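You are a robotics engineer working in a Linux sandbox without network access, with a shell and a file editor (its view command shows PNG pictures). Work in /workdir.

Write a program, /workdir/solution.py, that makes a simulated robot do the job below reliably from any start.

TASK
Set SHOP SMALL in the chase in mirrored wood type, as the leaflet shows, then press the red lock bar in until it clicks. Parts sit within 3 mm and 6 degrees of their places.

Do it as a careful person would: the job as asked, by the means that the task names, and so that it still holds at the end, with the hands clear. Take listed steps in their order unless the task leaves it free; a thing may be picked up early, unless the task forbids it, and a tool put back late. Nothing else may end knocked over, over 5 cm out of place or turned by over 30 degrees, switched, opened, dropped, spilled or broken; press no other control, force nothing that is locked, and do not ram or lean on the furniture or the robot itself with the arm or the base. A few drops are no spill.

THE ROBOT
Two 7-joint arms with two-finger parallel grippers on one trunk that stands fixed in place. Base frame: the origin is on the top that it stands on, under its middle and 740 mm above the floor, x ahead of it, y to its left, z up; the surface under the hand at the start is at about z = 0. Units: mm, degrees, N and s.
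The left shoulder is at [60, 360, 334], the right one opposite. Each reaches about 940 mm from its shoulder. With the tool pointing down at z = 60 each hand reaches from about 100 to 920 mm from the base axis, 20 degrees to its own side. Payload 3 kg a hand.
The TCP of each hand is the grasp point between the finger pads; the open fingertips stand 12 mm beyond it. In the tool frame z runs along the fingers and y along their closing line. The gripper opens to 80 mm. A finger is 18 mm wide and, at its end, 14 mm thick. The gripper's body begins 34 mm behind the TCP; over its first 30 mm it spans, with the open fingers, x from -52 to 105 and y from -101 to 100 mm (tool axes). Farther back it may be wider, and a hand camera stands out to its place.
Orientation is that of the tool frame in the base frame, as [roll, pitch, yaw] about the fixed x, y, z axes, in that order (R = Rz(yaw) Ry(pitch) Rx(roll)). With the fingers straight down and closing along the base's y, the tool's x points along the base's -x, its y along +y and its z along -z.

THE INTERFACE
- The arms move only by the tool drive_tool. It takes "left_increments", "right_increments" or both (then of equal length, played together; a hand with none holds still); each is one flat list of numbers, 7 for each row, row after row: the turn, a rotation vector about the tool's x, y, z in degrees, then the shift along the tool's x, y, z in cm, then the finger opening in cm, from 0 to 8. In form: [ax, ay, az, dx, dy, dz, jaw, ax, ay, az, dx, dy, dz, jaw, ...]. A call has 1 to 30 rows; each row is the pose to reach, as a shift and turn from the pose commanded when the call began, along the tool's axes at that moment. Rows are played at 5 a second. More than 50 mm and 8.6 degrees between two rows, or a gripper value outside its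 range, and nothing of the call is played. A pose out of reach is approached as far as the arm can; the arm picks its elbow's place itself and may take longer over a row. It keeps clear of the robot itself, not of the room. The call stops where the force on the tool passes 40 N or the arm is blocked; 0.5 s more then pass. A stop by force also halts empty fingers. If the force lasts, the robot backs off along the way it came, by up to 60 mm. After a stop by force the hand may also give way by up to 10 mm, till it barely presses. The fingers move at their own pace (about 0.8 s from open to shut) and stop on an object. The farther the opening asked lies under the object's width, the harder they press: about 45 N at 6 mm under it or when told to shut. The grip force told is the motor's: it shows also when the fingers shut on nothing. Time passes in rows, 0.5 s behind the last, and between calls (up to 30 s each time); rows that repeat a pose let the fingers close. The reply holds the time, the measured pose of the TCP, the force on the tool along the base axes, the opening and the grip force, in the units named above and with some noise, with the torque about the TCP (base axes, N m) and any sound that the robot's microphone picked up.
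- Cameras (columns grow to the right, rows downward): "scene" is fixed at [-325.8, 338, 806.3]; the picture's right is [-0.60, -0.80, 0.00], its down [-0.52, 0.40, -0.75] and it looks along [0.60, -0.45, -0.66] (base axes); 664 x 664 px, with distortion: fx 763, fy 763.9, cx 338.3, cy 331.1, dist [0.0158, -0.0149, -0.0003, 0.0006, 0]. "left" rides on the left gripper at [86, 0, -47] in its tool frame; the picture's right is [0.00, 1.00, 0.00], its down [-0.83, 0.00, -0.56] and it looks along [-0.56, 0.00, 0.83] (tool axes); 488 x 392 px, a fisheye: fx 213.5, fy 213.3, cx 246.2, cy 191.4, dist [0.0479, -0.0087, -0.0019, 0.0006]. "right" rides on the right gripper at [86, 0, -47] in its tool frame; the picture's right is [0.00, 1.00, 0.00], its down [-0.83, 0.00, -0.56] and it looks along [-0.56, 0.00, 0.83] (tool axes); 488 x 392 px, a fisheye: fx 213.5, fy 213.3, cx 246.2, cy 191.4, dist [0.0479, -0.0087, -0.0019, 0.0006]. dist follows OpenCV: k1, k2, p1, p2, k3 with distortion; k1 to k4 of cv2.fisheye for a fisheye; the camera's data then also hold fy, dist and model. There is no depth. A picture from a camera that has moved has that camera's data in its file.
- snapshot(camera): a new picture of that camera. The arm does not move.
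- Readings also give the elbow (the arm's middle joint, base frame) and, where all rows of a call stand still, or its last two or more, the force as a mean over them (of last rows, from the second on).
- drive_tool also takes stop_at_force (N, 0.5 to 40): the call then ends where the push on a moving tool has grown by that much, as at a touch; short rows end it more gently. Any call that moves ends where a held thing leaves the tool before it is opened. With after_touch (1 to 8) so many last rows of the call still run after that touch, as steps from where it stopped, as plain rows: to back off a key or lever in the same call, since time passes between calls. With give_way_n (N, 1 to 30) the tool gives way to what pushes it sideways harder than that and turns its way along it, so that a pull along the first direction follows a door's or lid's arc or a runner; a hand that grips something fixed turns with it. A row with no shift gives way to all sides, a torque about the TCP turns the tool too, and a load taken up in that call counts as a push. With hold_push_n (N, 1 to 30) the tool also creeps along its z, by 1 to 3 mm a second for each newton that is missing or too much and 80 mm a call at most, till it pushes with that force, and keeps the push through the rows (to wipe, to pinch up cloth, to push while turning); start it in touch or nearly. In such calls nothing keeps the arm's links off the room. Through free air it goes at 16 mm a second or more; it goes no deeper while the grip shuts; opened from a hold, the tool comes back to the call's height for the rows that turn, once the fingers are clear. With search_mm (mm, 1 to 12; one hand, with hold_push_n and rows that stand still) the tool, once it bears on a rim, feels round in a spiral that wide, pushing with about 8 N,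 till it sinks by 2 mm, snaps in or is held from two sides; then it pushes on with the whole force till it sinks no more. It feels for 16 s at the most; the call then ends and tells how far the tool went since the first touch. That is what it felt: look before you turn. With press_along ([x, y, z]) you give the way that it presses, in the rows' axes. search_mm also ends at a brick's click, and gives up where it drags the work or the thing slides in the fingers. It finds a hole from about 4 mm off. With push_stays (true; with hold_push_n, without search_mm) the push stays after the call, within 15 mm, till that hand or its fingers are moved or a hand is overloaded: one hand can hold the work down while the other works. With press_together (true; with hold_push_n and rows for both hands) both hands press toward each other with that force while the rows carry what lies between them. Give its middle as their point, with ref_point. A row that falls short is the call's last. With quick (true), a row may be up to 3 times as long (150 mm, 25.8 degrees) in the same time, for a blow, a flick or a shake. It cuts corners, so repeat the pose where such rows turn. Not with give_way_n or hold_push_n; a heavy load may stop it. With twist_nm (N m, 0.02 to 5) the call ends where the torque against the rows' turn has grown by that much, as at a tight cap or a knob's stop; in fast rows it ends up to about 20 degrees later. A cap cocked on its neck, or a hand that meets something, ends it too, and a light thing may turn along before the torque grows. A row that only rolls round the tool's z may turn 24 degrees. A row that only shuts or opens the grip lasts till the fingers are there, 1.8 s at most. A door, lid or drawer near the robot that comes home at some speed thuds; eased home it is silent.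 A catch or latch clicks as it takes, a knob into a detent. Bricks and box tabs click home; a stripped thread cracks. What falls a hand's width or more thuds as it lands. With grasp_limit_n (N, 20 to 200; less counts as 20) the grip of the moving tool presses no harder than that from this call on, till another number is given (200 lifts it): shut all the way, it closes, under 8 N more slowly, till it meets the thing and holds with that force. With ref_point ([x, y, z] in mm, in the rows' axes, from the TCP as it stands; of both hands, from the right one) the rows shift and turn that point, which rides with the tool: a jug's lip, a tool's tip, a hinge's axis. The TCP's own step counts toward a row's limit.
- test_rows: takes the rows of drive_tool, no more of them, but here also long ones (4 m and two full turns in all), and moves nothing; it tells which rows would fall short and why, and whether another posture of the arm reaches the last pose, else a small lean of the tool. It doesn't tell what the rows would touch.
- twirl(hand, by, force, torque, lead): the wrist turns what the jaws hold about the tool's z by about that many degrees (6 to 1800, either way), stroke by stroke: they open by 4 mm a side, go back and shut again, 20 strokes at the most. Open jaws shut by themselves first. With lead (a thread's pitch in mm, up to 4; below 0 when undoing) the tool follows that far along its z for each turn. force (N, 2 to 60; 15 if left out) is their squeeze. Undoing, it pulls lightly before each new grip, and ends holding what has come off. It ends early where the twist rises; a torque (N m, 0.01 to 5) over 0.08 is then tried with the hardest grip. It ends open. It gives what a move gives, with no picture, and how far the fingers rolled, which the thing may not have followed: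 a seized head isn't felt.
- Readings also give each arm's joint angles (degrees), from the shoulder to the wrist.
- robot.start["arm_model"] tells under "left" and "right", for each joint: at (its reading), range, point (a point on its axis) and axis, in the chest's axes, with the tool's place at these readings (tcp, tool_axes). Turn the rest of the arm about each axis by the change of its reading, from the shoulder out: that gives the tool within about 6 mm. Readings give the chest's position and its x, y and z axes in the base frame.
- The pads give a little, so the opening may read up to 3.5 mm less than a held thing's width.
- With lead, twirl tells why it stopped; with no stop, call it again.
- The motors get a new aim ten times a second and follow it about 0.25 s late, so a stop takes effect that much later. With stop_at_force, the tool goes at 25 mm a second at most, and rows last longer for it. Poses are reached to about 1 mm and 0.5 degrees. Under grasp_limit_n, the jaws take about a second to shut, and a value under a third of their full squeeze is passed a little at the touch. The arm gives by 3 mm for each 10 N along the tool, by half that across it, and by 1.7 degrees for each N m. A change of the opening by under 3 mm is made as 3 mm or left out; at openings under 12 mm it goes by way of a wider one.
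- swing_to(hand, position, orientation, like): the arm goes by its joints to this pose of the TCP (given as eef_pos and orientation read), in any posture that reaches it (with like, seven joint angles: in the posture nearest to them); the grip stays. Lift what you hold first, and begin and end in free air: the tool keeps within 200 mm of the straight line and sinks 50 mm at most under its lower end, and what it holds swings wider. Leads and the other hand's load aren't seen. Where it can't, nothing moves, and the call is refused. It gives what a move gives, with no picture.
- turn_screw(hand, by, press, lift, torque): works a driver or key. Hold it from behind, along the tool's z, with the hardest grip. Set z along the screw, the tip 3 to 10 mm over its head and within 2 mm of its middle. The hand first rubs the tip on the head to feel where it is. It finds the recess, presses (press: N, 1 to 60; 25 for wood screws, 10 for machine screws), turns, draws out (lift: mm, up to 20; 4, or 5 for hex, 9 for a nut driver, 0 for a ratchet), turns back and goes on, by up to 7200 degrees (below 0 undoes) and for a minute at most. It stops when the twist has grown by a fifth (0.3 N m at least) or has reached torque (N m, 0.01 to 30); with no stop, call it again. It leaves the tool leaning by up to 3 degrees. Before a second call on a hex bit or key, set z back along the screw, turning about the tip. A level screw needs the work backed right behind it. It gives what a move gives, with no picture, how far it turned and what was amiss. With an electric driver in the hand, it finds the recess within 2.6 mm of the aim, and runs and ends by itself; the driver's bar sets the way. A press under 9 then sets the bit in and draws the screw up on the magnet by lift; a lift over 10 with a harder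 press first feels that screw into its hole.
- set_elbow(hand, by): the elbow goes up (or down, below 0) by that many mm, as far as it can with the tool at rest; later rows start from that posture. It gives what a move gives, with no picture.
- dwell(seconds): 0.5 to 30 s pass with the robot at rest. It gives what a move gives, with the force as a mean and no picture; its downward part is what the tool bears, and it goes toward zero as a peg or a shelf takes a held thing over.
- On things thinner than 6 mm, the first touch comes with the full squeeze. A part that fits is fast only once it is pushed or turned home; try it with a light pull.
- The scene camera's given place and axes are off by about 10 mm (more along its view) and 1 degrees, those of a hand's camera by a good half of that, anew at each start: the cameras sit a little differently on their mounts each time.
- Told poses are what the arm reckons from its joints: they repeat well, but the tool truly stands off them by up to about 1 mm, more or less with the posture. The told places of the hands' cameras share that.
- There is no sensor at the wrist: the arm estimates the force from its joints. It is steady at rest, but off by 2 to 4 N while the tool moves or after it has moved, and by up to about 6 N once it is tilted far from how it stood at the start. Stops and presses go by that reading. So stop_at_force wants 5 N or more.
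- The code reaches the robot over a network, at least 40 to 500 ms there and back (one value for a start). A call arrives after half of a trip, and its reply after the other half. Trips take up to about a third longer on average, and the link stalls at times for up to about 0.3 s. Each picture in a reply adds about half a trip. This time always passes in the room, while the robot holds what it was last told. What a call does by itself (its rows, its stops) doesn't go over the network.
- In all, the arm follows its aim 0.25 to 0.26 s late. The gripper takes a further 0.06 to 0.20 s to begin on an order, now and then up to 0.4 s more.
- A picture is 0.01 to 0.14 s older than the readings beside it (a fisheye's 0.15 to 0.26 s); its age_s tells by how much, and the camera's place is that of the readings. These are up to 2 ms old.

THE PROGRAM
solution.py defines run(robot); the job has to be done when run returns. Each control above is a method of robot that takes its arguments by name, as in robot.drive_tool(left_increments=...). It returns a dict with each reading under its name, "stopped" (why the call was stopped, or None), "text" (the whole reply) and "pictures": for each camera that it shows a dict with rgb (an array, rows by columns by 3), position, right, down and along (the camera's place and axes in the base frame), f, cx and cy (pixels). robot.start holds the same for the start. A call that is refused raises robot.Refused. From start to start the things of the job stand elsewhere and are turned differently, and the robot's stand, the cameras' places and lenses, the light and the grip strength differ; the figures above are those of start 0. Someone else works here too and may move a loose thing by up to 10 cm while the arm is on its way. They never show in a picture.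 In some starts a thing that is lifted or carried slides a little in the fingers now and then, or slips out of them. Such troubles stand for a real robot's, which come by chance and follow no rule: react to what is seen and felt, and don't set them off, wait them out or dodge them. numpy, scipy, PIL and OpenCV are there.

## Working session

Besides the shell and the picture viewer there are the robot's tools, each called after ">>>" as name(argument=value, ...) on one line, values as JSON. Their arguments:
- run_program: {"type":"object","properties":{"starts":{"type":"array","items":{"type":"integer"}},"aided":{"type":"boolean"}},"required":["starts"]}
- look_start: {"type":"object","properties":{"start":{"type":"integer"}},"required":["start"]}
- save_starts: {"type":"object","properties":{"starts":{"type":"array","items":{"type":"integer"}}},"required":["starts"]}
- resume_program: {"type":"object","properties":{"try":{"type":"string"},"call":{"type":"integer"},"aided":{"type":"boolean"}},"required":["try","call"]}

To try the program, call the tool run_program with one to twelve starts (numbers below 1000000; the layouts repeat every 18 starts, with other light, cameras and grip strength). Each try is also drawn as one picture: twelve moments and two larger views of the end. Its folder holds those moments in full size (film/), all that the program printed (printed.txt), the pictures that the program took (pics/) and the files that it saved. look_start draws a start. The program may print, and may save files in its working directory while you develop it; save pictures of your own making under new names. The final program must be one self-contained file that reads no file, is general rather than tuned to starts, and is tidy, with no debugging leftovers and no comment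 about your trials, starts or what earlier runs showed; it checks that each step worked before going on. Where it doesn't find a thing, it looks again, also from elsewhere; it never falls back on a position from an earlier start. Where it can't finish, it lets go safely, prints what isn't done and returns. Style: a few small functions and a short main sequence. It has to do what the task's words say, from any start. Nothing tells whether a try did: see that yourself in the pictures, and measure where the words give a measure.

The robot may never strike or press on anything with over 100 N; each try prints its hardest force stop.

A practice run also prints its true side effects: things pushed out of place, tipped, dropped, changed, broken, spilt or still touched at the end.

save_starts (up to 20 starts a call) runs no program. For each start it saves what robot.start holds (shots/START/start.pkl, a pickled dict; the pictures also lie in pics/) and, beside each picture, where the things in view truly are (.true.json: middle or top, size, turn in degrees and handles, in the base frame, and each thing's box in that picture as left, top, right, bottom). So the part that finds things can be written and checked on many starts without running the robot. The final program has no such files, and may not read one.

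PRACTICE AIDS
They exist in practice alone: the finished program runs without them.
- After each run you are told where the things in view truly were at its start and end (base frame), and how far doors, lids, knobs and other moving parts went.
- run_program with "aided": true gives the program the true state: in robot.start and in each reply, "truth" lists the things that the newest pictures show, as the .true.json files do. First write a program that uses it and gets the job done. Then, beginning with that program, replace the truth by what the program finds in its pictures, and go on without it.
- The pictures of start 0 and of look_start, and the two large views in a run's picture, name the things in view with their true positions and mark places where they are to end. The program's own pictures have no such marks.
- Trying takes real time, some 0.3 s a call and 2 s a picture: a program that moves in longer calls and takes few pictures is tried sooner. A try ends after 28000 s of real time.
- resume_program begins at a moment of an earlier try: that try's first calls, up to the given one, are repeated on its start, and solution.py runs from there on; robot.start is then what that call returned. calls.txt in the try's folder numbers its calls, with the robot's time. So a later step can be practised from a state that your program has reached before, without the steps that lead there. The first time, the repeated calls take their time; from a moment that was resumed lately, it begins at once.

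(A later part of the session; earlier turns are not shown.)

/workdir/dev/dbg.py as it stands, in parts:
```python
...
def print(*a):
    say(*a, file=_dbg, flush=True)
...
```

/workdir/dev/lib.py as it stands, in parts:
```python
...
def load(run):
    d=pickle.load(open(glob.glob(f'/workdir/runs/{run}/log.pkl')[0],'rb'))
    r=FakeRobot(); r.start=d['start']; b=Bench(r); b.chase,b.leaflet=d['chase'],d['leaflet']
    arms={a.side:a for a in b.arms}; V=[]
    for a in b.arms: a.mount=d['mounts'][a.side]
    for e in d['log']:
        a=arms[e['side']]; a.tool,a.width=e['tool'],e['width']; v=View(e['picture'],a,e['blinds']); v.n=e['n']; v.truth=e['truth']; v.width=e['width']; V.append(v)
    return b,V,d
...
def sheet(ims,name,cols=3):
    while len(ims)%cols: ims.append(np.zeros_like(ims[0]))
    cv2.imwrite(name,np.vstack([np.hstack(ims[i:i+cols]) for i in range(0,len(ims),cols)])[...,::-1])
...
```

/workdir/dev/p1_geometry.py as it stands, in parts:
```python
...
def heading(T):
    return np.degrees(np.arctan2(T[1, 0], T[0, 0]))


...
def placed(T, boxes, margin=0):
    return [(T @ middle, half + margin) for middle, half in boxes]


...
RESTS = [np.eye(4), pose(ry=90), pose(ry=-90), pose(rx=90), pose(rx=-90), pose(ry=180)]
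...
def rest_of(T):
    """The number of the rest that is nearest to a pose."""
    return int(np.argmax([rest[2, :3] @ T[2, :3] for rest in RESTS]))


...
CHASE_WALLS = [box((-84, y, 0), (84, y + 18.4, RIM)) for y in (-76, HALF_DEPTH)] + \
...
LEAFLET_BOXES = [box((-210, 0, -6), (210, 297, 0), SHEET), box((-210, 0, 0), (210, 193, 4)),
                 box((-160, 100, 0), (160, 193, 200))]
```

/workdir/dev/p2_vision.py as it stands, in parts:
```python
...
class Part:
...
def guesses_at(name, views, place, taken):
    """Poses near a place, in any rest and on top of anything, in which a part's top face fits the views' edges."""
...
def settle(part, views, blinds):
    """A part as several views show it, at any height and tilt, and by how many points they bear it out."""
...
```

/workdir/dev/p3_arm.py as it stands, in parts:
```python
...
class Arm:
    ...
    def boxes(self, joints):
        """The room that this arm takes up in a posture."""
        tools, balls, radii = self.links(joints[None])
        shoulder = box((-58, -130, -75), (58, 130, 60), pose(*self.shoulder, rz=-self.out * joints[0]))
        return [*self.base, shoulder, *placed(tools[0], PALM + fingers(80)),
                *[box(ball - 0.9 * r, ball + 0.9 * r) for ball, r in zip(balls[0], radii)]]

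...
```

>>> run_program(starts=[10,15,2,4,6,12,7,11,5,14,16,8], aided=true)

```text
start 10: the program ran to its end; ended at 535 s after 310 calls; force stops 0; side effects: none; picture: runs/028_start10/film.png
truly, at the start (base frame, mm): type letter s middle [350.0, 199.0, 12.0], turned -142.0 degrees; type letter h middle [458.0, 127.0, 12.0], turned 35.0 degrees; type letter o middle [226.0, 234.0, 12.0], turned 71.0 degrees; type letter p middle [507.0, -114.0, 12.0], turned -172.0 degrees; type letter s middle [250.0, -78.0, 12.0], turned 66.0 degrees; type letter m middle [461.0, 380.0, 12.0], turned 101.0 degrees; type letter a middle [185.0, -41.0, 12.0], turned 155.0 degrees; spacing block middle [408.0, -164.0, 9.0], turned 94.0 degrees; spacing strip middle [390.0, -275.0, 9.0], turned 138.0 degrees; lock bar middle [278.0, 24.0, 11.0], turned 90.0 degrees; type setting leaflet middle [645.0, -1.0, 133.0], turned -90.0 degrees
truly, at the end (base frame, mm): type letter s middle [346.0, -54.0, 18.0], turned -90.0 degrees; type letter h middle [417.0, -28.0, 18.0], turned 90.0 degrees; type letter o middle [417.0, -1.0, 18.0], turned 90.0 degrees; type letter p middle [417.0, 24.0, 18.0], turned -90.0 degrees; type letter s middle [417.0, -54.0, 18.0], turned 90.0 degrees; type letter m middle [346.0, -24.0, 18.0], turned -90.0 degrees; type letter a middle [345.0, 9.0, 18.0], turned -90.0 degrees; type letter l middle [172.0, 399.0, 12.0], turned 158.0 degrees; type letter l middle [346.0, 35.0, 18.0], turned -90.0 degrees; spacing block middle [417.0, 50.0, 15.0], turned 90.0 degrees; spacing strip middle [390.0, 0.0, 15.0], turned 90.0 degrees; lock bar middle [278.0, 24.0, 11.0], turned 90.0 degrees
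FAILED TypeError("can't multiply sequence by non-int of type 'numpy.bool'")
cpu 38 searches 0 chase [380.2  -0.7   0. ] -90.1

start 15: the program ran to its end; ended at 189 s after 109 calls; force stops 0; side effects: none; picture: runs/028_start15/film.png
truly, at the start (base frame, mm): type letter s middle [187.0, 204.0, 12.0], turned -117.0 degrees; type letter h middle [313.0, 45.0, 12.0], turned 9.0 degrees; type letter o middle [181.0, 104.0, 12.0], turned -44.0 degrees; type letter p middle [395.0, -315.0, 12.0], turned 163.0 degrees; type letter m middle [175.0, -139.0, 12.0], turned -178.0 degrees; type letter a middle [177.0, -248.0, 12.0], turned -75.0 degrees; type letter l middle [153.0, -50.0, 12.0], turned 39.0 degrees; type letter l middle [216.0, -17.0, 12.0], turned 119.0 degrees; spacing block middle [239.0, -278.0, 9.0], turned 23.0 degrees; spacing strip middle [374.0, -392.0, 9.0], turned 168.0 degrees; lock bar middle [151.0, -482.0, 10.0], turned 8.0 degrees; type setting leaflet middle [583.0, -168.0, 133.0], turned -91.0 degrees
truly, at the end (base frame, mm): type letter s middle [366.0, -203.0, 18.0], turned -90.0 degrees; type letter h middle [339.0, 1.0, 12.0], turned -12.0 degrees; type letter o middle [181.0, 104.0, 12.0], turned -44.0 degrees; type letter p middle [395.0, -315.0, 12.0], turned 163.0 degrees; type letter s middle [72.0, 241.0, 12.0], turned 32.0 degrees; type letter m middle [175.0, -139.0, 12.0], turned -178.0 degrees; type letter a middle [177.0, -248.0, 12.0], turned -75.0 degrees; type letter l middle [153.0, -50.0, 12.0], turned 39.0 degrees; type letter l middle [216.0, -17.0, 12.0], turned 119.0 degrees; spacing block middle [239.0, -278.0, 9.0], turned 23.0 degrees; spacing strip middle [374.0,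 -392.0, 9.0], turned 168.0 degrees; lock bar middle [151.0, -482.0, 10.0], turned 8.0 degrees; type setting leaflet middle [583.0, -168.0, 133.0], turned -91.0 degrees
FAILED TypeError("can't multiply sequence by non-int of type 'numpy.bool'")
cpu 26 searches 1 chase [ 330.1 -149.7    0. ] -90.3

start 2: the program ran to its end; ended at 677 s after 391 calls; force stops 0; side effects: none; picture: runs/028_start2/film.png
truly, at the start (base frame, mm): type letter s middle [489.0, 232.0, 12.0], turned -3.0 degrees; type letter h middle [161.0, 194.0, 12.0], turned 102.0 degrees; type letter o middle [213.0, 325.0, 12.0], turned 37.0 degrees; type letter p middle [233.0, 30.0, 12.0], turned 144.0 degrees; type letter s middle [427.0, 234.0, 12.0], turned 167.0 degrees; type letter m middle [468.0, 137.0, 12.0], turned -161.0 degrees; type letter a middle [509.0, 11.0, 12.0], turned 171.0 degrees; type letter l middle [416.0, 59.0, 12.0], turned 177.0 degrees; type letter l middle [225.0, 109.0, 12.0], turned -141.0 degrees; spacing block middle [478.0, -252.0, 9.0], turned -154.0 degrees; type setting leaflet middle [650.0, -51.0, 133.0], turned -91.0 degrees
truly, at the end (base frame, mm): type letter s middle [364.0, -154.0, 18.0], turned -90.0 degrees; type letter h middle [417.0, -128.0, 18.0], turned -90.0 degrees; type letter o middle [417.0, -101.0, 18.0], turned -90.0 degrees; type letter p middle [417.0, -76.0, 18.0], turned -90.0 degrees; type letter s middle [417.0, -154.0, 18.0], turned 90.0 degrees; type letter m middle [364.0, -124.0, 18.0], turned -90.0 degrees; type letter a middle [364.0, -91.0, 18.0], turned -90.0 degrees; type letter l middle [364.0, -65.0, 18.0], turned -90.0 degrees; type letter l middle [364.0, -45.0, 18.0], turned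 -90.0 degrees; spacing block middle [416.0, -50.0, 15.0], turned -90.0 degrees; spacing strip middle [390.0, -100.0, 15.0], turned 90.0 degrees; lock bar middle [355.0, 199.0, 10.0], turned -43.0 degrees; type setting leaflet middle [650.0, -51.0, 133.0], turned -91.0 degrees
FAILED TypeError("can't multiply sequence by non-int of type 'numpy.bool'")
cpu 52 searches 2 chase [379.7 -99.7   0. ] -90.1

start 4: the program ran to its end; ended at 744 s after 406 calls; force stops 1, the hardest at 40 N; side effects: none; picture: runs/028_start4/film.png
truly, at the start (base frame, mm): type letter s middle [88.0, 73.0, 12.0], turned 98.0 degrees; type letter h middle [386.0, 73.0, 12.0], turned 58.0 degrees; type letter o middle [211.0, -34.0, 12.0], turned 163.0 degrees; type letter p middle [440.0, 185.0, 12.0], turned -140.0 degrees; type letter s middle [314.0, 244.0, 12.0], turned 87.0 degrees; type letter m middle [210.0, 62.0, 12.0], turned -25.0 degrees; type letter a middle [252.0, 331.0, 12.0], turned 140.0 degrees; type letter l middle [379.0, 362.0, 12.0], turned -152.0 degrees; type letter l middle [243.0, 133.0, 12.0], turned -87.0 degrees; spacing block middle [247.0, -439.0, 9.0], turned 4.0 degrees; spacing strip middle [192.0, -203.0, 9.0], turned -98.0 degrees; lock bar middle [439.0, -285.0, 10.0], turned 105.0 degrees; type setting leaflet middle [596.0, -9.0, 133.0], turned -91.0 degrees
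truly, at the end (base frame, mm): type letter s middle [366.0, -104.0, 18.0], turned 90.0 degrees; type letter h middle [366.0, -78.0, 18.0], turned 90.0 degrees; type letter o middle [366.0, -51.0, 18.0], turned 90.0 degrees; type letter p middle [366.0, -26.0, 18.0], turned -90.0 degrees; type letter s middle [314.0, -104.0, 18.0], turned 90.0 degrees; type letter m middle [314.0, -74.0, 18.0], turned -90.0 degrees; type letter a middle [314.0, -41.0, 18.0], turned -90.0 degrees; type letter l middle [314.0, 5.0, 18.0], turned -90.0 degrees; type letter l middle [314.0, -15.0, 18.0], turned -90.0 degrees; spacing block middle [366.0, 0.0, 15.0], turned -90.0 degrees; spacing strip middle [340.0, -50.0, 15.0], turned -90.0 degrees; lock bar middle [283.0, -50.0, 24.0], turned -90.0 degrees; type setting leaflet middle [596.0, -9.0, 133.0], turned -91.0 degrees
FAILED Setback('the bar is locked, but not seen in their places are: strip')
cpu 55 searches 0 chase [330.4 -50.4   0. ] -90.0

start 6: the program ran to its end; ended at 838 s after 454 calls; force stops 1, the hardest at 44 N; side effects: none; picture: runs/028_start6/film.png
truly, at the start (base frame, mm): type letter s middle [172.0, 192.0, 12.0], turned 61.0 degrees; type letter h middle [296.0, 286.0, 12.0], turned 75.0 degrees; type letter o middle [364.0, 109.0, 12.0], turned 53.0 degrees; type letter p middle [172.0, 70.0, 12.0], turned 171.0 degrees; type letter s middle [103.0, 232.0, 12.0], turned -149.0 degrees; type letter m middle [270.0, 79.0, 12.0], turned -4.0 degrees; type letter a middle [121.0, -66.0, 12.0], turned 129.0 degrees; type letter l middle [189.0, 367.0, 12.0], turned -23.0 degrees; type letter l middle [376.0, 414.0, 12.0], turned 111.0 degrees; spacing block middle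 [285.0, -234.0, 9.0], turned 109.0 degrees; spacing strip middle [333.0, -342.0, 9.0], turned -83.0 degrees; lock bar middle [83.0, -219.0, 10.0], turned -69.0 degrees; type setting leaflet middle [591.0, -35.0, 133.0], turned -90.0 degrees
truly, at the end (base frame, mm): type letter s middle [367.0, -104.0, 18.0], turned 90.0 degrees; type letter h middle [367.0, -78.0, 18.0], turned 90.0 degrees; type letter o middle [367.0, -51.0, 18.0], turned 90.0 degrees; type letter p middle [367.0, -26.0, 18.0], turned -90.0 degrees; type letter s middle [314.0, -104.0, 18.0], turned 90.0 degrees; type letter m middle [314.0, -74.0, 18.0], turned -90.0 degrees; type letter a middle [314.0, -40.0, 18.0], turned -90.0 degrees; type letter l middle [314.0, -14.0, 18.0], turned -90.0 degrees; type letter l middle [314.0, 6.0, 18.0], turned -90.0 degrees; spacing block middle [366.0, 0.0, 15.0], turned 90.0 degrees; spacing strip middle [340.0, -50.0, 15.0], turned -90.0 degrees; lock bar middle [283.0, -50.0, 24.0], turned -90.0 degrees; type setting leaflet middle [591.0, -35.0, 133.0], turned -90.0 degrees
FAILED Setback('the bar is locked, but not seen in their places are: strip')
cpu 61 searches 0 chase [329.9 -49.7   0. ] -90.0

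start 12: the program ran to its end; ended at 710 s after 380 calls; force stops 0; side effects: none; picture: runs/028_start12/film.png
truly, at the start (base frame, mm): type letter s middle [313.0, 362.0, 12.0], turned 98.0 degrees; type letter h middle [180.0, 179.0, 12.0], turned 90.0 degrees; type letter o middle [319.0, 271.0, 12.0], turned -144.0 degrees; type letter p middle [464.0, 336.0, 12.0], turned 162.0 degrees; type letter s middle [503.0, -43.0, 12.0], turned -176.0 degrees; type letter m middle [412.0, 434.0, 12.0], turned 172.0 degrees; type letter a middle [256.0, 149.0, 12.0], turned -63.0 degrees; type letter l middle [250.0, -41.0, 12.0], turned 176.0 degrees; spacing block middle [241.0, -354.0, 9.0], turned -92.0 degrees; spacing strip middle [433.0, -340.0, 9.0], turned -128.0 degrees; lock bar middle [218.0, -208.0, 10.0], turned 60.0 degrees; type setting leaflet middle [637.0, 12.0, 133.0], turned -87.0 degrees
truly, at the end (base frame, mm): type letter s middle [348.0, -54.0, 18.0], turned 90.0 degrees; type letter h middle [416.0, -28.0, 18.0], turned 90.0 degrees; type letter o middle [417.0, -1.0, 18.0], turned -90.0 degrees; type letter p middle [417.0, 23.0, 18.0], turned -90.0 degrees; type letter s middle [416.0, -54.0, 18.0], turned 90.0 degrees; type letter m middle [347.0, -24.0, 18.0], turned -90.0 degrees; type letter a middle [347.0, 9.0, 18.0], turned -91.0 degrees; type letter l middle [222.0, 342.0, 12.0], turned 178.0 degrees; type letter l middle [348.0, 35.0, 18.0], turned -92.0 degrees; spacing block middle [417.0, 50.0, 15.0], turned -90.0 degrees; spacing strip middle [390.0, 1.0, 15.0], turned -90.0 degrees; lock bar middle [218.0, -208.0, 10.0], turned 60.0 degrees
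FAILED TypeError("can't multiply sequence by non-int of type 'numpy.bool'")
cpu 51 searches 2 chase [379.4  -1.2   0. ] -90.3

start 7: the program ran to its end; ended at 135 s after 70 calls; force stops 0; side effects: none; picture: runs/028_start7/film.png
truly, at the start (base frame, mm): type letter s middle [421.0, 323.0, 12.0], turned 109.0 degrees; type letter h middle [279.0, 340.0, 12.0], turned -67.0 degrees; type letter o middle [461.0, 220.0, 12.0], turned -104.0 degrees; type letter s middle [491.0, 11.0, 12.0], turned -161.0 degrees; type letter m middle [584.0, 316.0, 12.0], turned 52.0 degrees; type letter a middle [184.0, 263.0, 12.0], turned 134.0 degrees; type letter l middle [530.0, 373.0, 12.0], turned -3.0 degrees; type letter l middle [340.0, 232.0, 12.0], turned 9.0 degrees; spacing block middle [474.0, -342.0, 9.0], turned -126.0 degrees; spacing strip middle [421.0, -236.0, 9.0], turned -106.0 degrees; lock bar middle [207.0, -94.0, 10.0], turned 95.0 degrees; type setting leaflet middle [646.0, 21.0, 133.0], turned -87.0 degrees
truly, at the end (base frame, mm): type letter s middle [421.0, 323.0, 12.0], turned 109.0 degrees; type letter h middle [279.0, 340.0, 12.0], turned -67.0 degrees; type letter o middle [461.0, 220.0, 12.0], turned -104.0 degrees; type letter p middle [153.0, 78.0, 12.0], turned 157.0 degrees; type letter s middle [498.0, 12.0, 12.0], turned 173.0 degrees; type letter m middle [584.0, 316.0, 12.0], turned 52.0 degrees; type letter a middle [184.0, 263.0, 12.0], turned 134.0 degrees; type letter l middle [530.0, 373.0, 12.0], turned -3.0 degrees; type letter l middle [340.0, 232.0, 12.0], turned 9.0 degrees; spacing block middle [474.0, -342.0, 9.0], turned -126.0 degrees; spacing strip middle [421.0, -236.0, 9.0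], turned -106.0 degrees; lock bar middle [207.0, -94.0, 10.0], turned 95.0 degrees; type setting leaflet middle [646.0, 21.0, 133.0], turned -87.0 degrees
FAILED TypeError("can't multiply sequence by non-int of type 'numpy.bool'")
cpu 18 searches 1 chase [379.7   0.1   0. ] -90.0

start 11: the program ran to its end; ended at 479 s after 260 calls; force stops 0; side effects: none; picture: runs/028_start11/film.png
truly, at the start (base frame, mm): type letter s middle [111.0, -208.0, 12.0], turned -126.0 degrees; type letter h middle [-79.0, -186.0, 12.0], turned 173.0 degrees; type letter o middle [312.0, -36.0, 12.0], turned -47.0 degrees; type letter p middle [166.0, 158.0, 12.0], turned 63.0 degrees; type letter s middle [224.0, -21.0, 12.0], turned 30.0 degrees; type letter m middle [24.0, -96.0, 12.0], turned 36.0 degrees; type letter a middle [132.0, 15.0, 12.0], turned -7.0 degrees; type letter l middle [118.0, -73.0, 12.0], turned 142.0 degrees; type letter l middle [20.0, 191.0, 12.0], turned -130.0 degrees; spacing block middle [428.0, -173.0, 9.0], turned 9.0 degrees; spacing strip middle [244.0, -332.0, 9.0], turned -43.0 degrees; lock bar middle [305.0, -471.0, 10.0], turned -126.0 degrees; type setting leaflet middle [452.0, 28.0, 133.0], turned -45.0 degrees
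truly, at the end (base frame, mm): type letter s middle [111.0, -208.0, 12.0], turned -126.0 degrees; type letter h middle [314.0, -149.0, 18.0], turned -45.0 degrees; type letter o middle [295.0, -130.0, 18.0], turned -45.0 degrees; type letter p middle [467.0, -304.0, 12.0], turned -21.0 degrees; type letter s middle [333.0, -168.0, 18.0], turned -45.0 degrees; type letter m middle [24.0, -96.0, 12.0], turned 36.0 degrees; type letter a middle [132.0, 15.0, 12.0], turned -7.0 degrees; type letter l middle [118.0, -73.0, 12.0], turned 142.0 degrees; type letter l middle [20.0, 191.0, 12.0], turned -130.0 degrees; spacing block middle [428.0, -173.0, 9.0], turned 9.0 degrees; spacing strip middle [244.0, -332.0, 9.0], turned -43.0 degrees; lock bar middle [305.0, -471.0, 10.0], turned -126.0 degrees; type setting leaflet middle [452.0, 28.0, 133.0], turned -45.0 degrees
FAILED TypeError("can't multiply sequence by non-int of type 'numpy.bool'")
cpu 77 searches 1 chase [ 268.7 -156.     0. ] -45.2

start 5: the program ran to its end; ended at 626 s after 379 calls; force stops 0; side effects: none; picture: runs/028_start5/film.png
truly, at the start (base frame, mm): type letter s middle [297.0, 439.0, 12.0], turned -145.0 degrees; type letter h middle [214.0, 299.0, 12.0], turned 157.0 degrees; type letter o middle [326.0, 296.0, 12.0], turned 122.0 degrees; type letter p middle [195.0, 14.0, 12.0], turned 121.0 degrees; type letter s middle [374.0, 369.0, 12.0], turned -33.0 degrees; type letter m middle [466.0, 146.0, 12.0], turned -22.0 degrees; type letter a middle [239.0, 132.0, 12.0], turned -10.0 degrees; type letter l middle [292.0, 124.0, 12.0], turned 165.0 degrees; type letter l middle [272.0, 38.0, 12.0], turned 0.0 degrees; spacing block middle [562.0,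 -235.0, 9.0], turned -78.0 degrees; spacing strip middle [447.0, -170.0, 9.0], turned 40.0 degrees; lock bar middle [332.0, -166.0, 10.0], turned 102.0 degrees; type setting leaflet middle [648.0, 55.0, 133.0], turned -91.0 degrees
truly, at the end (base frame, mm): type letter s middle [364.0, -54.0, 18.0], turned 90.0 degrees; type letter h middle [417.0, -28.0, 18.0], turned -90.0 degrees; type letter o middle [417.0, -1.0, 18.0], turned 90.0 degrees; type letter p middle [417.0, 24.0, 18.0], turned -90.0 degrees; type letter s middle [417.0, -54.0, 18.0], turned -90.0 degrees; type letter m middle [364.0, -24.0, 18.0], turned -90.0 degrees; type letter a middle [365.0, 9.0, 18.0], turned -90.0 degrees; type letter l middle [364.0, 55.0, 18.0], turned -90.0 degrees; type letter l middle [364.0, 35.0, 18.0], turned -90.0 degrees; spacing block middle [417.0, 50.0, 15.0], turned -90.0 degrees; spacing strip middle [391.0, 0.0, 15.0], turned 90.0 degrees; lock bar middle [333.0, 0.0, 24.0], turned -90.0 degrees; type setting leaflet middle [648.0, 55.0, 133.0], turned -91.0 degrees
FAILED Setback('the bar is locked, but not seen in their places are: strip')
cpu 27 searches 0 chase [379.8   0.    0. ] -90.1

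start 14: the program ran to its end; ended at 567 s after 328 calls; force stops 0; side effects: none; picture: runs/028_start14/film.png
truly, at the start (base frame, mm): type letter s middle [316.0, 242.0, 12.0], turned -97.0 degrees; type letter h middle [209.0, -15.0, 12.0], turned 10.0 degrees; type letter p middle [341.0, 134.0, 12.0], turned -172.0 degrees; type letter s middle [269.0, 357.0, 12.0], turned -157.0 degrees; type letter m middle [411.0, 174.0, 12.0], turned 135.0 degrees; type letter a middle [411.0, 89.0, 12.0], turned 16.0 degrees; type letter l middle [397.0, 354.0, 12.0], turned -22.0 degrees; spacing block middle [411.0, -197.0, 9.0], turned 121.0 degrees; lock bar middle [234.0, -305.0, 10.0], turned 10.0 degrees; type setting leaflet middle [595.0, -27.0, 133.0], turned -90.0 degrees
truly, at the end (base frame, mm): type letter s middle [366.0, -104.0, 18.0], turned -90.0 degrees; type letter h middle [366.0, -78.0, 18.0], turned -90.0 degrees; type letter o middle [366.0, -51.0, 18.0], turned -90.0 degrees; type letter p middle [366.0, -26.0, 18.0], turned -90.0 degrees; type letter s middle [269.0, 357.0, 12.0], turned -157.0 degrees; type letter m middle [411.0, 174.0, 12.0], turned 135.0 degrees; type letter a middle [411.0, 89.0, 12.0], turned 16.0 degrees; type letter l middle [102.0, 47.0, 12.0], turned -139.0 degrees; type letter l middle [397.0, 354.0, 12.0], turned -22.0 degrees; spacing block middle [366.0, 0.0, 15.0], turned 90.0 degrees; spacing strip middle [237.0, 14.0, 18.0], turned 168.0 degrees; lock bar middle [234.0, -305.0, 10.0], turned 10.0 degrees; type setting leaflet middle [595.0, -27.0, 133.0], turned -90.0 degrees
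FAILED TypeError("can't multiply sequence by non-int of type 'numpy.bool'")
cpu 66 searches 3 chase [330.1 -50.6   0. ] -90.1

start 16: the program ran to its end; ended at 816 s after 407 calls; force stops 0; side effects: none; picture: runs/028_start16/film.png
truly, at the start (base frame, mm): type letter s middle [240.0, 272.0, 12.0], turned 129.0 degrees; type letter h middle [389.0, 517.0, 12.0], turned -167.0 degrees; type letter o middle [325.0, 425.0, 12.0], turned -132.0 degrees; type letter p middle [251.0, -117.0, 12.0], turned 143.0 degrees; type letter s middle [433.0, 258.0, 12.0], turned -96.0 degrees; type letter m middle [464.0, -38.0, 12.0], turned 69.0 degrees; type letter a middle [491.0, 424.0, 12.0], turned 151.0 degrees; type letter l middle [257.0, 154.0, 12.0], turned -81.0 degrees; spacing block middle [432.0, -209.0, 9.0], turned -167.0 degrees; spacing strip middle [325.0, -65.0, 9.0], turned -7.0 degrees; lock bar middle [219.0, -205.0, 10.0], turned 4.0 degrees; type setting leaflet middle [653.0, 105.0, 133.0], turned -89.0 degrees
truly, at the end (base frame, mm): type letter s middle [365.0, 46.0, 18.0], turned -90.0 degrees; type letter h middle [417.0, 72.0, 18.0], turned 90.0 degrees; type letter o middle [417.0, 99.0, 18.0], turned -90.0 degrees; type letter p middle [417.0, 124.0, 18.0], turned -90.0 degrees; type letter s middle [417.0, 46.0, 18.0], turned -90.0 degrees; type letter m middle [365.0, 76.0, 18.0], turned -90.0 degrees; type letter a middle [365.0, 110.0, 18.0], turned -90.0 degrees; type letter l middle [364.0, 155.0, 18.0], turned -90.0 degrees; type letter l middle [364.0, 135.0, 18.0], turned -90.0 degrees; spacing block middle [417.0, 150.0, 15.0], turned -90.0 degrees; spacing strip middle [391.0, 100.0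, 15.0], turned 90.0 degrees; lock bar middle [333.0, 100.0, 24.0], turned 90.0 degrees; type setting leaflet middle [653.0, 105.0, 133.0], turned -89.0 degrees
FAILED Setback('the bar is locked, but not seen in their places are: strip')
cpu 42 searches 0 chase [379.4  99.8   0. ] -89.9

start 8: the program ran to its end; ended at 1029 s after 513 calls; force stops 0; side effects: none; picture: runs/028_start8/film.png
truly, at the start (base frame, mm): type letter s middle [205.0, 75.0, 12.0], turned 105.0 degrees; type letter h middle [307.0, 204.0, 12.0], turned 6.0 degrees; type letter o middle [112.0, 207.0, 12.0], turned 156.0 degrees; type letter p middle [466.0, 298.0, 12.0], turned -161.0 degrees; type letter s middle [318.0, 36.0, 12.0], turned 87.0 degrees; type letter m middle [99.0, 77.0, 12.0], turned 32.0 degrees; type letter a middle [168.0, -60.0, 12.0], turned -125.0 degrees; type letter l middle [445.0, -48.0, 12.0], turned 150.0 degrees; type letter l middle [417.0, 212.0, 12.0], turned -84.0 degrees; spacing block middle [467.0, -225.0, 9.0], turned 110.0 degrees; spacing strip middle [197.0, -436.0, 9.0], turned 110.0 degrees; lock bar middle [270.0, -266.0, 10.0], turned -121.0 degrees; type setting leaflet middle [582.0, 37.0, 133.0], turned -90.0 degrees
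truly, at the end (base frame, mm): type letter s middle [314.0, -154.0, 18.0], turned 90.0 degrees; type letter h middle [367.0, -128.0, 18.0], turned -90.0 degrees; type letter o middle [367.0, -101.0, 18.0], turned 90.0 degrees; type letter p middle [366.0, -76.0, 18.0], turned -90.0 degrees; type letter s middle [367.0, -154.0, 18.0], turned 90.0 degrees; type letter m middle [314.0, -124.0, 18.0], turned -90.0 degrees; type letter a middle [314.0, -91.0, 18.0], turned -90.0 degrees; type letter l middle [314.0, -64.0, 18.0], turned -90.0 degrees; type letter l middle [314.0, -44.0, 18.0], turned -90.0 degrees; spacing block middle [367.0, -50.0, 15.0], turned 90.0 degrees; spacing strip middle [340.0, -100.0, 15.0], turned 90.0 degrees; lock bar middle [283.0, -100.0, 24.0], turned -90.0 degrees; type setting leaflet middle [582.0, 37.0, 133.0], turned -90.0 degrees
FAILED Setback('the bar is locked, but not seen in their places are: strip')
cpu 85 searches 0 chase [ 330.3 -100.4    0. ] -90.0
```

```bash
cd /workdir/runs; tail -22 028_start10/dbg.txt; for s in 4 16; do echo == $s; tail -8 028_start$s/dbg.txt; done; for s in 15 2 12 7 11 14; do echo == $s; grep -v "^    \|^held\|^set.*True\|^  File" 028_start$s/dbg.txt | cut -c1-220| tail -14; done
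```

```text
   #305 REFUSED swing_to it found no way there; nothing moved
Traceback (most recent call last):
  File "solution.py", line 1500, in run
    job(bench); say('DONE')
    ~~~^^^^^^^
  File "solution.py", line 1430, in job
    fill(bench, row('SMALL', NEAR_Y - ROW_GAP))
    ~~~~^^^^^^^^^^^^^^^^^^^^^^^^^^^^^^^^^^^^^^^
  File "solution.py", line 1357, in fill
    part, move = line_up(bench, name if clear else strays[-1], bench.chase @ slot, clear)
                 ~~~~~~~^^^^^^^^^^^^^^^^^^^^^^^^^^^^^^^^^^^^^^^^^^^^^^^^^^^^^^^^^^^^^^^^^
  File "solution.py", line 1158, in line_up
    move = sets and plan_setting(bench, part, goal) or plan_laying(bench, part, goal)
                                                       ~~~~~~~~~~~^^^^^^^^^^^^^^^^^^^
  File "solution.py", line 1137, in plan_laying
    for move in pickups(bench, part, grips)[:8]:
                ~~~~~~~^^^^^^^^^^^^^^^^^^^^
  File "solution.py", line 1094, in pickups
    moves += [Move(arm, grip, start, cost + 0.4 * arm.parked + 4 * failures - 2 * there)] * (failures < 2)
             ~~~~~~~~~~~~~~~~~~~~~~~~~~~~~~~~~~~~~~~~~~~~~~~~~~~~~~~~~~~~~~~~~~~~~~~~~~~~~^~~~~~~~~~~~~~~~
TypeError: can't multiply sequence by non-int of type 'numpy.bool'

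== 4
Traceback (most recent call last):
  File "solution.py", line 1500, in run
    job(bench); say('DONE')
    ~~~^^^^^^^
  File "solution.py", line 1436, in job
    raise Setback(f"the bar is locked, but not seen in their places are: {', '.join(amiss)}")
<run_path>.Setback: the bar is locked, but not seen in their places are: strip

== 16
Traceback (most recent call last):
  File "solution.py", line 1500, in run
    job(bench); say('DONE')
    ~~~^^^^^^^
  File "solution.py", line 1436, in job
    raise Setback(f"the bar is locked, but not seen in their places are: {', '.join(amiss)}")
<run_path>.Setback: the bar is locked, but not seen in their places are: strip

== 15
12 H(312.8,45.7,11.5 y8.8 r445 s0.98); P(171.4,-250.4,11.5 y-60.4 r509 s0.71); M(174.9,-138.3,11.6 y-179.2 r437 s0.87); O(182.8,104.9,11.5 y134.4 r779 s0.61); S(189.2,205.2,11.5 y64.5 r604 s0.93); S(75.3,241.9,11.5 y30.4
#56 take S(188.0,203.8,11.5 y63.6 r208 s0.96) right -0.6 lean 7 0 0 LAY 0>0 [271.5 150.5   0. ] w24
#69 take S(270.1,151.1,11.5 y44.5 r187 s0.98) right -1.1 lean 0 0 0 SET w42
#89 take H(313.2,45.3,11.5 y8.3 r189 s0.98) right -1.4 lean 0 0 0 SET w42
   #94 t=167 swing_to stopped (right hand): the held thing left the tool; the commanded pose is now the measured None
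SETBACK the right arm didn't arrive: stopped (right hand): the held thing left the tool; the commanded pose is now the measured one 94
#109 search H [345.4 -22.4  99.6] 4 views from 16 H(338.9,0.3,11.5 y168.0 r0 s0.99) rest 0 true [([339.0, 1.0, 12.0], -12.0, 0)]
Traceback (most recent call last):
TypeError: can't multiply sequence by non-int of type 'numpy.bool'

== 2
#265 take M(467.7,136.6,11.5 y-161.1 r231 s0.86) left -1.4 lean 0 0 0 SET w42
#288 take A(509.5,11.7,11.6 y171.1 r250 s0.75) right -1.2 lean 0 0 0 SET w42
#307 take L(415.5,59.7,11.5 y177.6 r242 s0.77) right -1.7 lean 0 0 0 SET w42
#326 take L(223.8,109.6,11.5 y-139.6 r215 s0.84) right -1.8 lean 0 0 0 SET w42
  pushed [ 1.2 -0.2  0.2 -0.1  0.1 -0.2] [-3.8, 1.0, 0.1]
  pushed [ 1.2  0.3 -0.   0.1  0.1 -0.1] [-6.4, 0.1, 1.6]
  pushed [ 1.3 -0.3  0.6  0.1  0.2 -0.1] [-4.9, 0.1, -0.4]
#370 take bar(184.8,-165.4,10.0 y-13.9 r121 s1.00) left 5.0 lean 7 0 0 LAY 3>3 [363.1 243.1  10. ] w15
   #376 t=652 swing_to stopped (left hand): the held thing left the tool; the commanded pose is now the measured  None
SETBACK the left arm didn't arrive: stopped (left hand): the held thing left the tool; the commanded pose is now the measured one 376
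#391 search bar [394.1 187.4  99.7] 4 views from 57 bar(354.9,199.1,10.0 y-42.8 r0 s0.97) rest 3 true [([355.0, 199.0, 10.0], -43.0, 90)]
Traceback (most recent call last):
TypeError: can't multiply sequence by non-int of type 'numpy.bool'

== 12
#221 take S(350.9,240.2,11.5 y90.4 r170 s0.98) right -1.8 lean 0 0 0 SET w42
#244 take M(411.4,433.4,11.5 y171.6 r241 s0.85) left -1.0 lean 0 0 0 SET w42
#269 take A(256.2,148.3,11.5 y-62.8 r264 s0.75) right -1.9 lean 0 0 0 SET w42
#288 take L(249.8,-41.5,11.5 y175.5 r288 s0.68) right -1.5 lean 0 0 0 SET w42
#323 search L [172.5 269.9  11.5] 4 views from 47 L(221.7,341.1,11.4 y177.9 r0 s0.96) rest 0 true [([222.0, 341.0, 12.0], 178.0, 0)]
#332 take L(221.7,341.1,11.4 y177.9 r0 s0.96) left 4.0 lean 7 0 0 SET w42
SETBACK the L met something on its way in 349
   #362 REFUSED swing_to it found no way there; nothing moved
   #365 REFUSED swing_to it found no way there; nothing moved
   #374 REFUSED swing_to it found no way there; nothing moved
#377 search L [222.6 341.2  99.9] 3 views from 53 L(221.1,341.8,11.7 y177.8 r0 s0.98) rest 0 true [([222.0, 342.0, 12.0], 178.0, 0)]
Traceback (most recent call last):
TypeError: can't multiply sequence by non-int of type 'numpy.bool'

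== 7
12 S(491.2,10.7,11.5 y19.1 r329 s0.94); O(460.4,220.4,11.5 y77.5 r338 s1.00); L(339.6,231.7,11.5 y7.5 r426 s0.93); M(584.5,314.8,11.5 y51.2 r571 s0.90); S(420.6,322.5,11.5 y109.9 r375 s1.00); H(279.1,339.8,11.5 y112.7 r3
#50 take S(491.0,11.0,11.5 y18.4 r175 s0.98) left -1.5 lean 0 0 0 SET w42
   #54 t=109 drive_tool stopped in row 4 (left hand): the held thing left the tool; the commanded pose is now the  None
SETBACK the S slipped out 54
#70 search S [491.   11.2  99.4] 4 views from 11 S(497.3,12.5,11.5 y-6.2 r0 s0.93) rest 0 true [([498.0, 12.0, 12.0], 173.0, 0)]
Traceback (most recent call last):
TypeError: can't multiply sequence by non-int of type 'numpy.bool'

== 11
#58 take S(223.8,-21.6,11.5 y30.0 r214 s0.90) left -0.3 lean 0 0 0 LAY 0>0 [ 395.7 -241.4    0. ] w24
#73 take S(396.0,-242.4,11.5 y44.8 r180 s0.98) left -1.7 lean 0 0 0 SET w42
#128 take H(-78.8,-186.4,11.5 y173.5 r148 s1.00) right 3.4 lean 30 0 0 LAY 0>0 [ 395.7 -241.4    0. ] w42
#158 take H(395.1,-241.4,11.5 y44.2 r188 s0.96) left -1.7 lean 0 0 0 SET w42
#180 take O(312.0,-36.6,11.5 y133.0 r203 s0.92) left -0.4 lean 0 0 0 LAY 0>0 [ 395.7 -241.4    0. ] w26
#194 take O(396.1,-240.8,11.5 y89.0 r173 s1.00) left -1.7 lean 0 0 0 SET w42
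#221 take P(166.5,158.1,11.5 y63.8 r237 s0.85) right -0.4 lean 0 0 0 LAY 0>0 [ 501.  -432.7    0. ] w22
#240 take P(501.1,-432.8,11.5 y0.9 r242 s0.85) right -0.7 lean 0 0 0 SET w42
   #245 t=456 swing_to stopped (right hand): the held thing left the tool; the commanded pose is now the measured None
SETBACK the right arm didn't arrive: stopped (right hand): the held thing left the tool; the commanded pose is now the measured one 245
#260 search P [ 463.1 -291.1   99.8] 4 views from 34 P(466.9,-304.0,11.5 y-19.8 r0 s0.97) rest 0 true [([467.0, -304.0, 12.0], -21.0, 0)]
Traceback (most recent call last):
TypeError: can't multiply sequence by non-int of type 'numpy.bool'

== 14
#70 take S(316.1,241.0,11.5 y83.6 r175 s0.98) right -1.7 lean 0 0 0 SET w42
#91 take H(209.5,-15.7,11.6 y9.4 r181 s0.96) right -1.5 lean 0 0 0 SET w42
#117 take O(136.4,183.7,11.5 y99.8 r178 s1.00) left 3.6 lean 0 0 0 SET w42
#142 take P(341.5,133.7,11.5 y-171.6 r178 s1.00) left -1.4 lean 0 0 0 SET w42
#162 take block(411.4,-198.3,9.0 y121.1 r218 s0.90) left -1.2 lean 0 0 0 SET w42
#187 take strip(97.4,-86.7,9.1 y29.3 r207 s0.81) right 2.9 lean 30 0 0 LAY 0>0 [180.4 129.7   0. ] w10
   #192 t=332 swing_to stopped (right hand): the held thing left the tool; the commanded pose is now the measured None
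SETBACK the right arm didn't arrive: stopped (right hand): the held thing left the tool; the commanded pose is now the measured one 192
#205 search strip [294.8   6.6 101.8] 4 views from 29 None true [([237.0, 14.0, 18.0], 168.0, 88)]
#220 search strip [294.8   6.6 101.8] 4 views from 33 None true [([237.0, 14.0, 18.0], 168.0, 88)]
#328 search strip [310 105] 4 views from 59 strip(237.0,14.6,17.7 y-11.8 r0 s0.70) rest 4 true [([237.0, 14.0, 18.0], 168.0, 88)]
Traceback (most recent call last):
TypeError: can't multiply sequence by non-int of type 'numpy.bool'
```

```bash
cd /workdir/runs; for s in 4 6 5 16 8; do echo == $s; grep  "False\|pressed\|set strip" 028_start$s/dbg.txt; done; echo; sed -n '/#288 take L/,$p' 028_start12/dbg.txt | cut -c1-200 | head -40; grep -n "REFUSED\|#.*take" 028_start10/dbg.txt | cut -c1-200
```

```text
== 4
set strip [-0.6 -0.8 -0.3] 0.87 True
set strip [-0.8 -1.4  0.1] 0.50 True
pressed 15 1.5343655276644697 [False, False]
pressed 28 0.7343655276644725 [False, True]
set strip [ 0.  0. -0.] 0.00 False
== 6
set strip [-0.4 -0.   0.1] 0.77 True
set strip [ 1.2 -1.   0.1] 0.51 True
pressed 15 1.687422283918778 [False, False]
pressed 28 0.9874222839187752 [False, True]
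set strip [ 0.  0. -0.] 0.00 False
== 5
set strip [-0.2  0.2  0.1] 0.86 True
set strip [-0.  -0.9 -0.1] 0.52 True
pressed 15 0.8217683501532065 [False, True]
set strip [ 0. -0. -0.] 0.00 False
== 16
set strip [1.1 0.1 0.2] 0.84 True
set strip [-0.1 -0.6  0. ] 0.92 True
pressed 15 0.3983634395764568 [False, True]
set strip [0. 0. 0.] 0.00 False
== 8
set strip [-1.5 -0.2 -0. ] 0.93 True
set strip [-0.  -1.2 -0. ] 0.50 True
pressed 15 0.9505099501263246 [False, False]
pressed 28 -0.14949004987367687 [False, True]
set strip [0. 0. 0.] 0.00 False

#288 take L(249.8,-41.5,11.5 y175.5 r288 s0.68) right -1.5 lean 0 0 0 SET w42
held L [ 1.3 -0.1 -0.8 -0.1 -2.8  0.5] 0.89
    [-6  0  3] -> [-5.7  0.   2.8] [-1.3, -1.3, 1.9]
    [3 0 3] -> [0.1 0.2 3.6] [0.1, 0.8, -0.7]
    [ 0.1  0.  -2. ] -> [0.2 0.2 1.7] [-1.2, -0.1, -0.1]
set L [-0.3  0.1 -0.3] 0.92 True
#323 search L [172.5 269.9  11.5] 4 views from 47 L(221.7,341.1,11.4 y177.9 r0 s0.96) rest 0 true [([222.0, 341.0, 12.0], 178.0, 0)]
#332 take L(221.7,341.1,11.4 y177.9 r0 s0.96) left 4.0 lean 7 0 0 SET w42
held L [ 0.1  0.2 -0.5  0.  -0.8 -0.5] 0.60
    [-6  0 13] -> [-6.3 -0.1 13.5] [-0.1, 1.5, 0.3]
    [ 3  0 13] -> [ 0.9  0.1 13.1] [-0.2, 3.6, 0.3]
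    [ 0.9  0.  -2. ] -> [0.3 0.6 5.1] [0.9, 4.9, 1.2]
SETBACK the L met something on its way in 349
   #362 REFUSED swing_to it found no way there; nothing moved
   #365 REFUSED swing_to it found no way there; nothing moved
   #374 REFUSED swing_to it found no way there; nothing moved
#377 search L [222.6 341.2  99.9] 3 views from 53 L(221.1,341.8,11.7 y177.8 r0 s0.98) rest 0 true [([222.0, 342.0, 12.0], 178.0, 0)]
Traceback (most recent call last):
  File "solution.py", line 1500, in run
    job(bench); say('DONE')
    ~~~^^^^^^^
  File "solution.py", line 1430, in job
    fill(bench, row('SMALL', NEAR_Y - ROW_GAP))
    ~~~~^^^^^^^^^^^^^^^^^^^^^^^^^^^^^^^^^^^^^^^
  File "solution.py", line 1357, in fill
    part, move = line_up(bench, name if clear else strays[-1], bench.chase @ slot, clear)
                 ~~~~~~~^^^^^^^^^^^^^^^^^^^^^^^^^^^^^^^^^^^^^^^^^^^^^^^^^^^^^^^^^^^^^^^^^
  File "solution.py", line 1158, in line_up
    move = sets and plan_setting(bench, part, goal) or plan_laying(bench, part, goal)
                    ~~~~~~~~~~~~^^^^^^^^^^^^^^^^^^^
  File "solution.py", line 1102, in plan_setting
    for move in pickups(bench, part, setting_grips(part.kind)):
                ~~~~~~~^^^^^^^^^^^^^^^^^^^^^^^^^^^^^^^^^^^^^^^
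  File "solution.py", line 1094, in pickups
    moves += [Move(arm, grip, start, cost + 0.4 * arm.parked + 4 * failures - 2 * there)] * (failures < 2)
             ~~~~~~~~~~~~~~~~~~~~~~~~~~~~~~~~~~~~~~~~~~~~~~~~~~~~~~~~~~~~~~~~~~~~~~~~~~~~~^~~~~~~~~~~~~~~~
TypeError: can't multiply sequence by non-int of type 'numpy.bool'

2:#49 take S(250.5,-78.4,11.5 y66.4 r166 s1.00) left -1.8 lean 0 0 0 SET w42
8:#69 take H(457.6,126.6,11.5 y35.0 r170 s0.99) left -1.6 lean 0 0 0 SET w42
14:#94 take O(225.9,233.9,11.5 y71.2 r165 s1.00) right -0.5 lean 0 0 0 LAY 0>0 [200.4 119.7   0. ] w26
16:#107 take O(200.2,120.2,11.5 y90.0 r167 s1.00) right -1.9 lean 0 0 0 SET w42
22:#127 take P(507.4,-113.6,11.5 y-171.8 r205 s0.90) right -1.2 lean 0 0 0 SET w42
28:#146 take block(408.4,-164.0,9.0 y93.7 r256 s0.78) right -1.8 lean 0 0 0 SET w42
34:#172 take strip(390.5,-276.3,9.0 y138.3 r251 s0.79) left -1.7 lean 0 0 0 SET w10
41:#207 take S(350.2,198.4,11.5 y38.2 r176 s0.98) right -1.8 lean 0 0 0 SET w42
47:#229 take M(461.9,379.5,11.5 y101.3 r217 s0.87) left -1.5 lean 0 0 0 SET w42
53:#249 take A(185.6,-41.2,11.5 y155.1 r276 s0.72) left -1.7 lean 0 0 0 SET w42
59:#272 take L(176.0,300.5,11.5 y60.9 r268 s1.00) right 2.3 lean 22 0 0 LAY 0>0 [350.7 239.4   0. ] w20
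61:#287 take L(350.7,240.2,11.5 y0.3 r167 s1.00) right -1.7 lean 0 0 0 SET w42
67:   #305 REFUSED swing_to it found no way there; nothing moved
```

```bash
cd /workdir/dev; cat t_s.py; cat > t_a.py <<'E'
exec(open('lib.py').read())
b,V,d=load('028_start14')
S=pickle.load(open('/workdir/runs/028_start14/drops.pkl','rb'))
ims=[]
for i in S[0]['views']+S[2]['views'][:2]:
    ims.append(V[i].lens['rgb'])
sheet(ims,'/tmp/a.png',3)
E
python t_a.py
```

```text
exec(open('t_drops.py').read().split("if __name__")[0])
sel=list(map(int,sys.argv[1:])); res={}; last=None
def tilt(T): return np.degrees(np.arccos(np.clip(T[2,2],-1,1)))
_b=best_fit
def best_fit(f):
    global F
    F=sorted(f,key=lambda f:-f[1]); return _b(F)
for i,(run,b,D,W,known,t) in enumerate(cases()):
    if run!=last: extra=[]; last=run
    if sel and i not in sel: continue
    t0=time.time(); name=D['name']
    p=find_lost(name,W,D['spot'],known+extra,placed(b.leaflet,LEAFLET_BOXES,6)+placed(b.chase,CHASE_WALLS))
    d=[norm(q.middle-t['centre']) for q,s in F]
    if p and d[0]<15: extra.append(p); res[i]=p.pose
    print(i,name,t['tilt'],p and '%.1f t%.0f'%(norm(p.middle-t['centre']),tilt(p.pose)),' '.join('[%.0f w%.2f s%.2f d%.1f t%.0f]'%(s,p.wood_,p.support,e,tilt(p.pose)) for (p,s),e in list(zip(F,d))[:3]),'| other',next(('%.0f s%.2f w%.2f'%(s,p.support,p.wood_) for (p,s),e in zip(F,d) if e>12),None),flush=True)
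pickle.dump(res,open('/tmp/g%d.pkl'%(sel[0] if sel else 0),'wb'))
```

View /tmp/a.png

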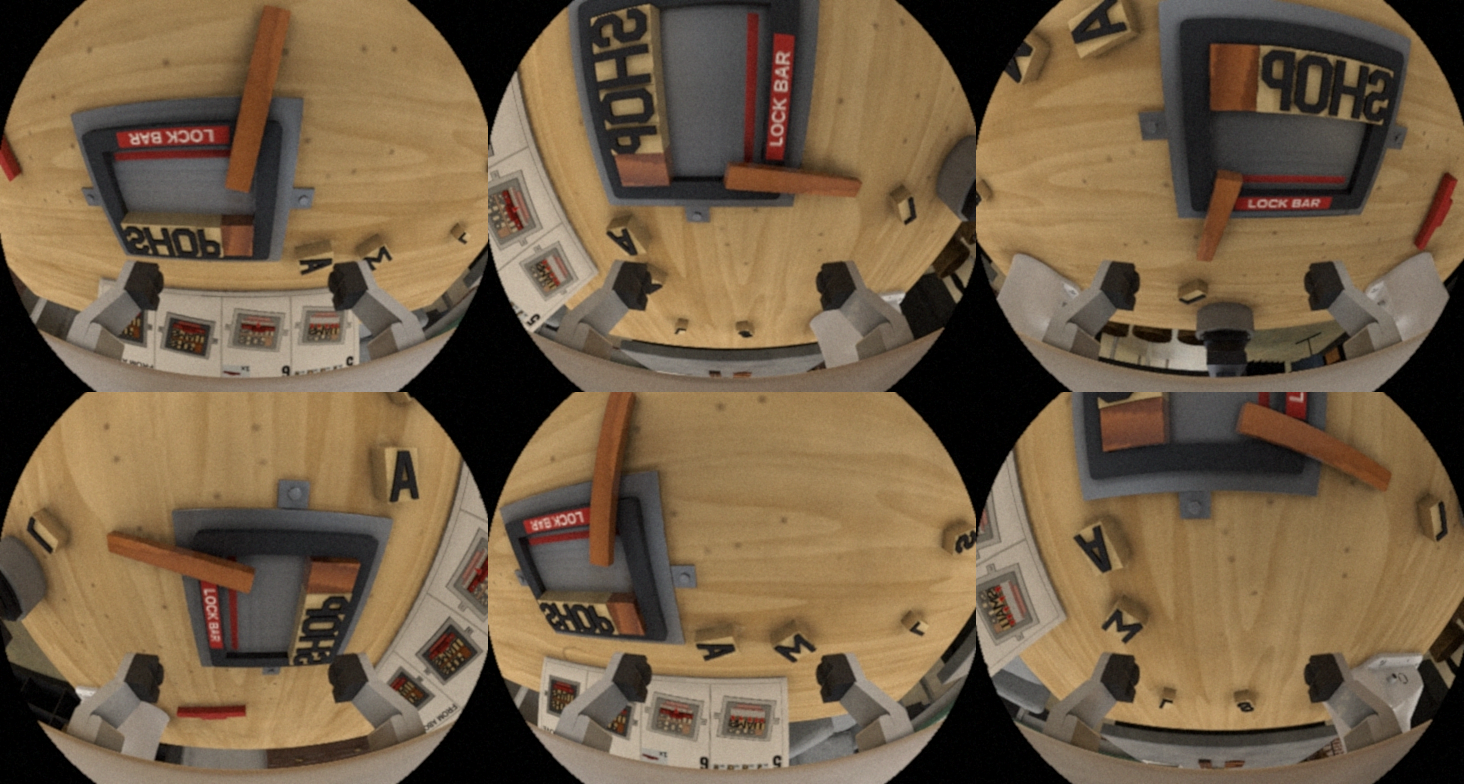

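```bash
cd /workdir/dev; cat > t_a.py <<'E'
exec(open('lib.py').read())
run=sys.argv[1]; k=int(sys.argv[2])
b,V,d=load(run)
S=pickle.load(open(f'/workdir/runs/{run}/drops.pkl','rb'))[k]
W=[V[i] for i in S['views']]
known=[Part(n,T) for n,T in S['known']]
blinds=placed(b.leaflet,LEAFLET_BOXES,6)+placed(b.chase,CHASE_WALLS)
taken=[x for p in known for x in p.boxes()]
def tilt(T): return np.degrees(np.arccos(np.clip((T@inv(RESTS[rest_of(T)]))[2,2],-1,1)))
t0=time.time()
for g in guesses_at(S['name'],W,S['spot'],taken):
    p,pts=settle(g,W,blinds+taken)
    print(rest_of(g.pose),g.middle,'%.0f'%heading(g.pose),'->',p.middle,'s%.2f t%.0f pts %.0f'%(p.support,tilt(p.pose),pts))
print(time.time()-t0)
print([ (t['name'],t['centre'],t['yaw'],t['tilt']) for t in W[0].truth if S['name'] in t['name']])
E
python t_a.py 028_start14 0
```

```text
0 [267.8 -29.4  34. ] 90 -> [268.  -27.9  29.1] s0.38 t13 pts -0
0 [267.8 -29.4  34. ] -90 -> [268.  -27.9  29.1] s0.38 t13 pts -0
0 [267.8 -53.4  34. ] 90 -> [268.  -48.6  29. ] s0.40 t13 pts -0
0 [267.8 -53.4  34. ] -90 -> [268.  -48.6  29. ] s0.40 t13 pts -0
0 [285.8 -36.9  37. ] 90 -> [286.  -36.7  39.7] s0.21 t14 pts -0
0 [285.8 -36.9  37. ] -90 -> [286.  -36.7  39.7] s0.21 t14 pts -0
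1 [353.3 -48.9  70. ] -142 -> [353.  -48.7  70. ] s0.08 t1 pts -0
1 [353.3 -48.9  70. ] 37 -> [352.7 -50.7  69. ] s0.11 t1 pts -0
1 [284.3  32.1  76. ] 7 -> [284.1  33.   75.9] s0.07 t1 pts -0
1 [284.3  32.1  76. ] -172 -> [283.6  31.9  75.8] s0.06 t0 pts -0
1 [270.8   8.1  76. ] -8 -> [269.5   8.4  74.8] s0.07 t2 pts -0
1 [270.8   8.1  76. ] 172 -> [272.3   8.1  75.4] s0.12 t3 pts -0
2 [353.3 -48.9  70. ] 38 -> [353.  -48.7  70. ] s0.08 t1 pts -0
2 [353.3 -48.9  70. ] -143 -> [352.7 -50.7  69. ] s0.11 t1 pts -0
2 [284.3  32.1  76. ] -173 -> [284.1  33.   75.9] s0.07 t1 pts -0
2 [284.3  32.1  76. ] 7 -> [283.6  31.9  75.8] s0.06 t0 pts -0
2 [270.8   8.1  76. ] 172 -> [269.5   8.4  74.8] s0.07 t2 pts -0
2 [270.8   8.1  76. ] -8 -> [272.3   8.1  75.4] s0.12 t3 pts -0
3 [263.3 -32.4  10. ] 90 -> [264.1 -31.8   9.6] s0.44 t12 pts -0
3 [263.3 -32.4  10. ] -90 -> [263.2 -31.9   9.9] s0.44 t11 pts -0
3 [261.8 -69.9  10. ] -90 -> [262.2 -72.1   8.8] s0.46 t17 pts -0
3 [261.8 -69.9  10. ] 90 -> [263.9 -69.5   9.5] s0.50 t12 pts 0
3 [263.3 -47.4  10. ] 90 -> [263.5 -48.2   8.9] s0.36 t8 pts -0
3 [263.3 -47.4  10. ] -90 -> [263.3 -47.4  10. ] s0.00 t0 pts -0
4 [263.3 -32.4  10. ] -90 -> [264.1 -31.8   9.6] s0.44 t12 pts -0
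4 [263.3 -32.4  10. ] 90 -> [263.2 -31.9   9.9] s0.44 t11 pts -0
4 [261.8 -69.9  10. ] 90 -> [262.2 -72.1   8.8] s0.46 t17 pts -0
4 [261.8 -69.9  10. ] -90 -> [263.9 -69.5   9.5] s0.50 t12 pts -0
4 [263.3 -47.4  10. ] -90 -> [263.5 -48.2   8.9] s0.36 t8 pts -0
4 [263.3 -47.4  10. ] 90 -> [263.3 -47.4  10. ] s0.00 t0 pts -0
5.497776985168457
[('spacing strip', [237.0, 14.0, 18.0], 168.0, 88)]
```

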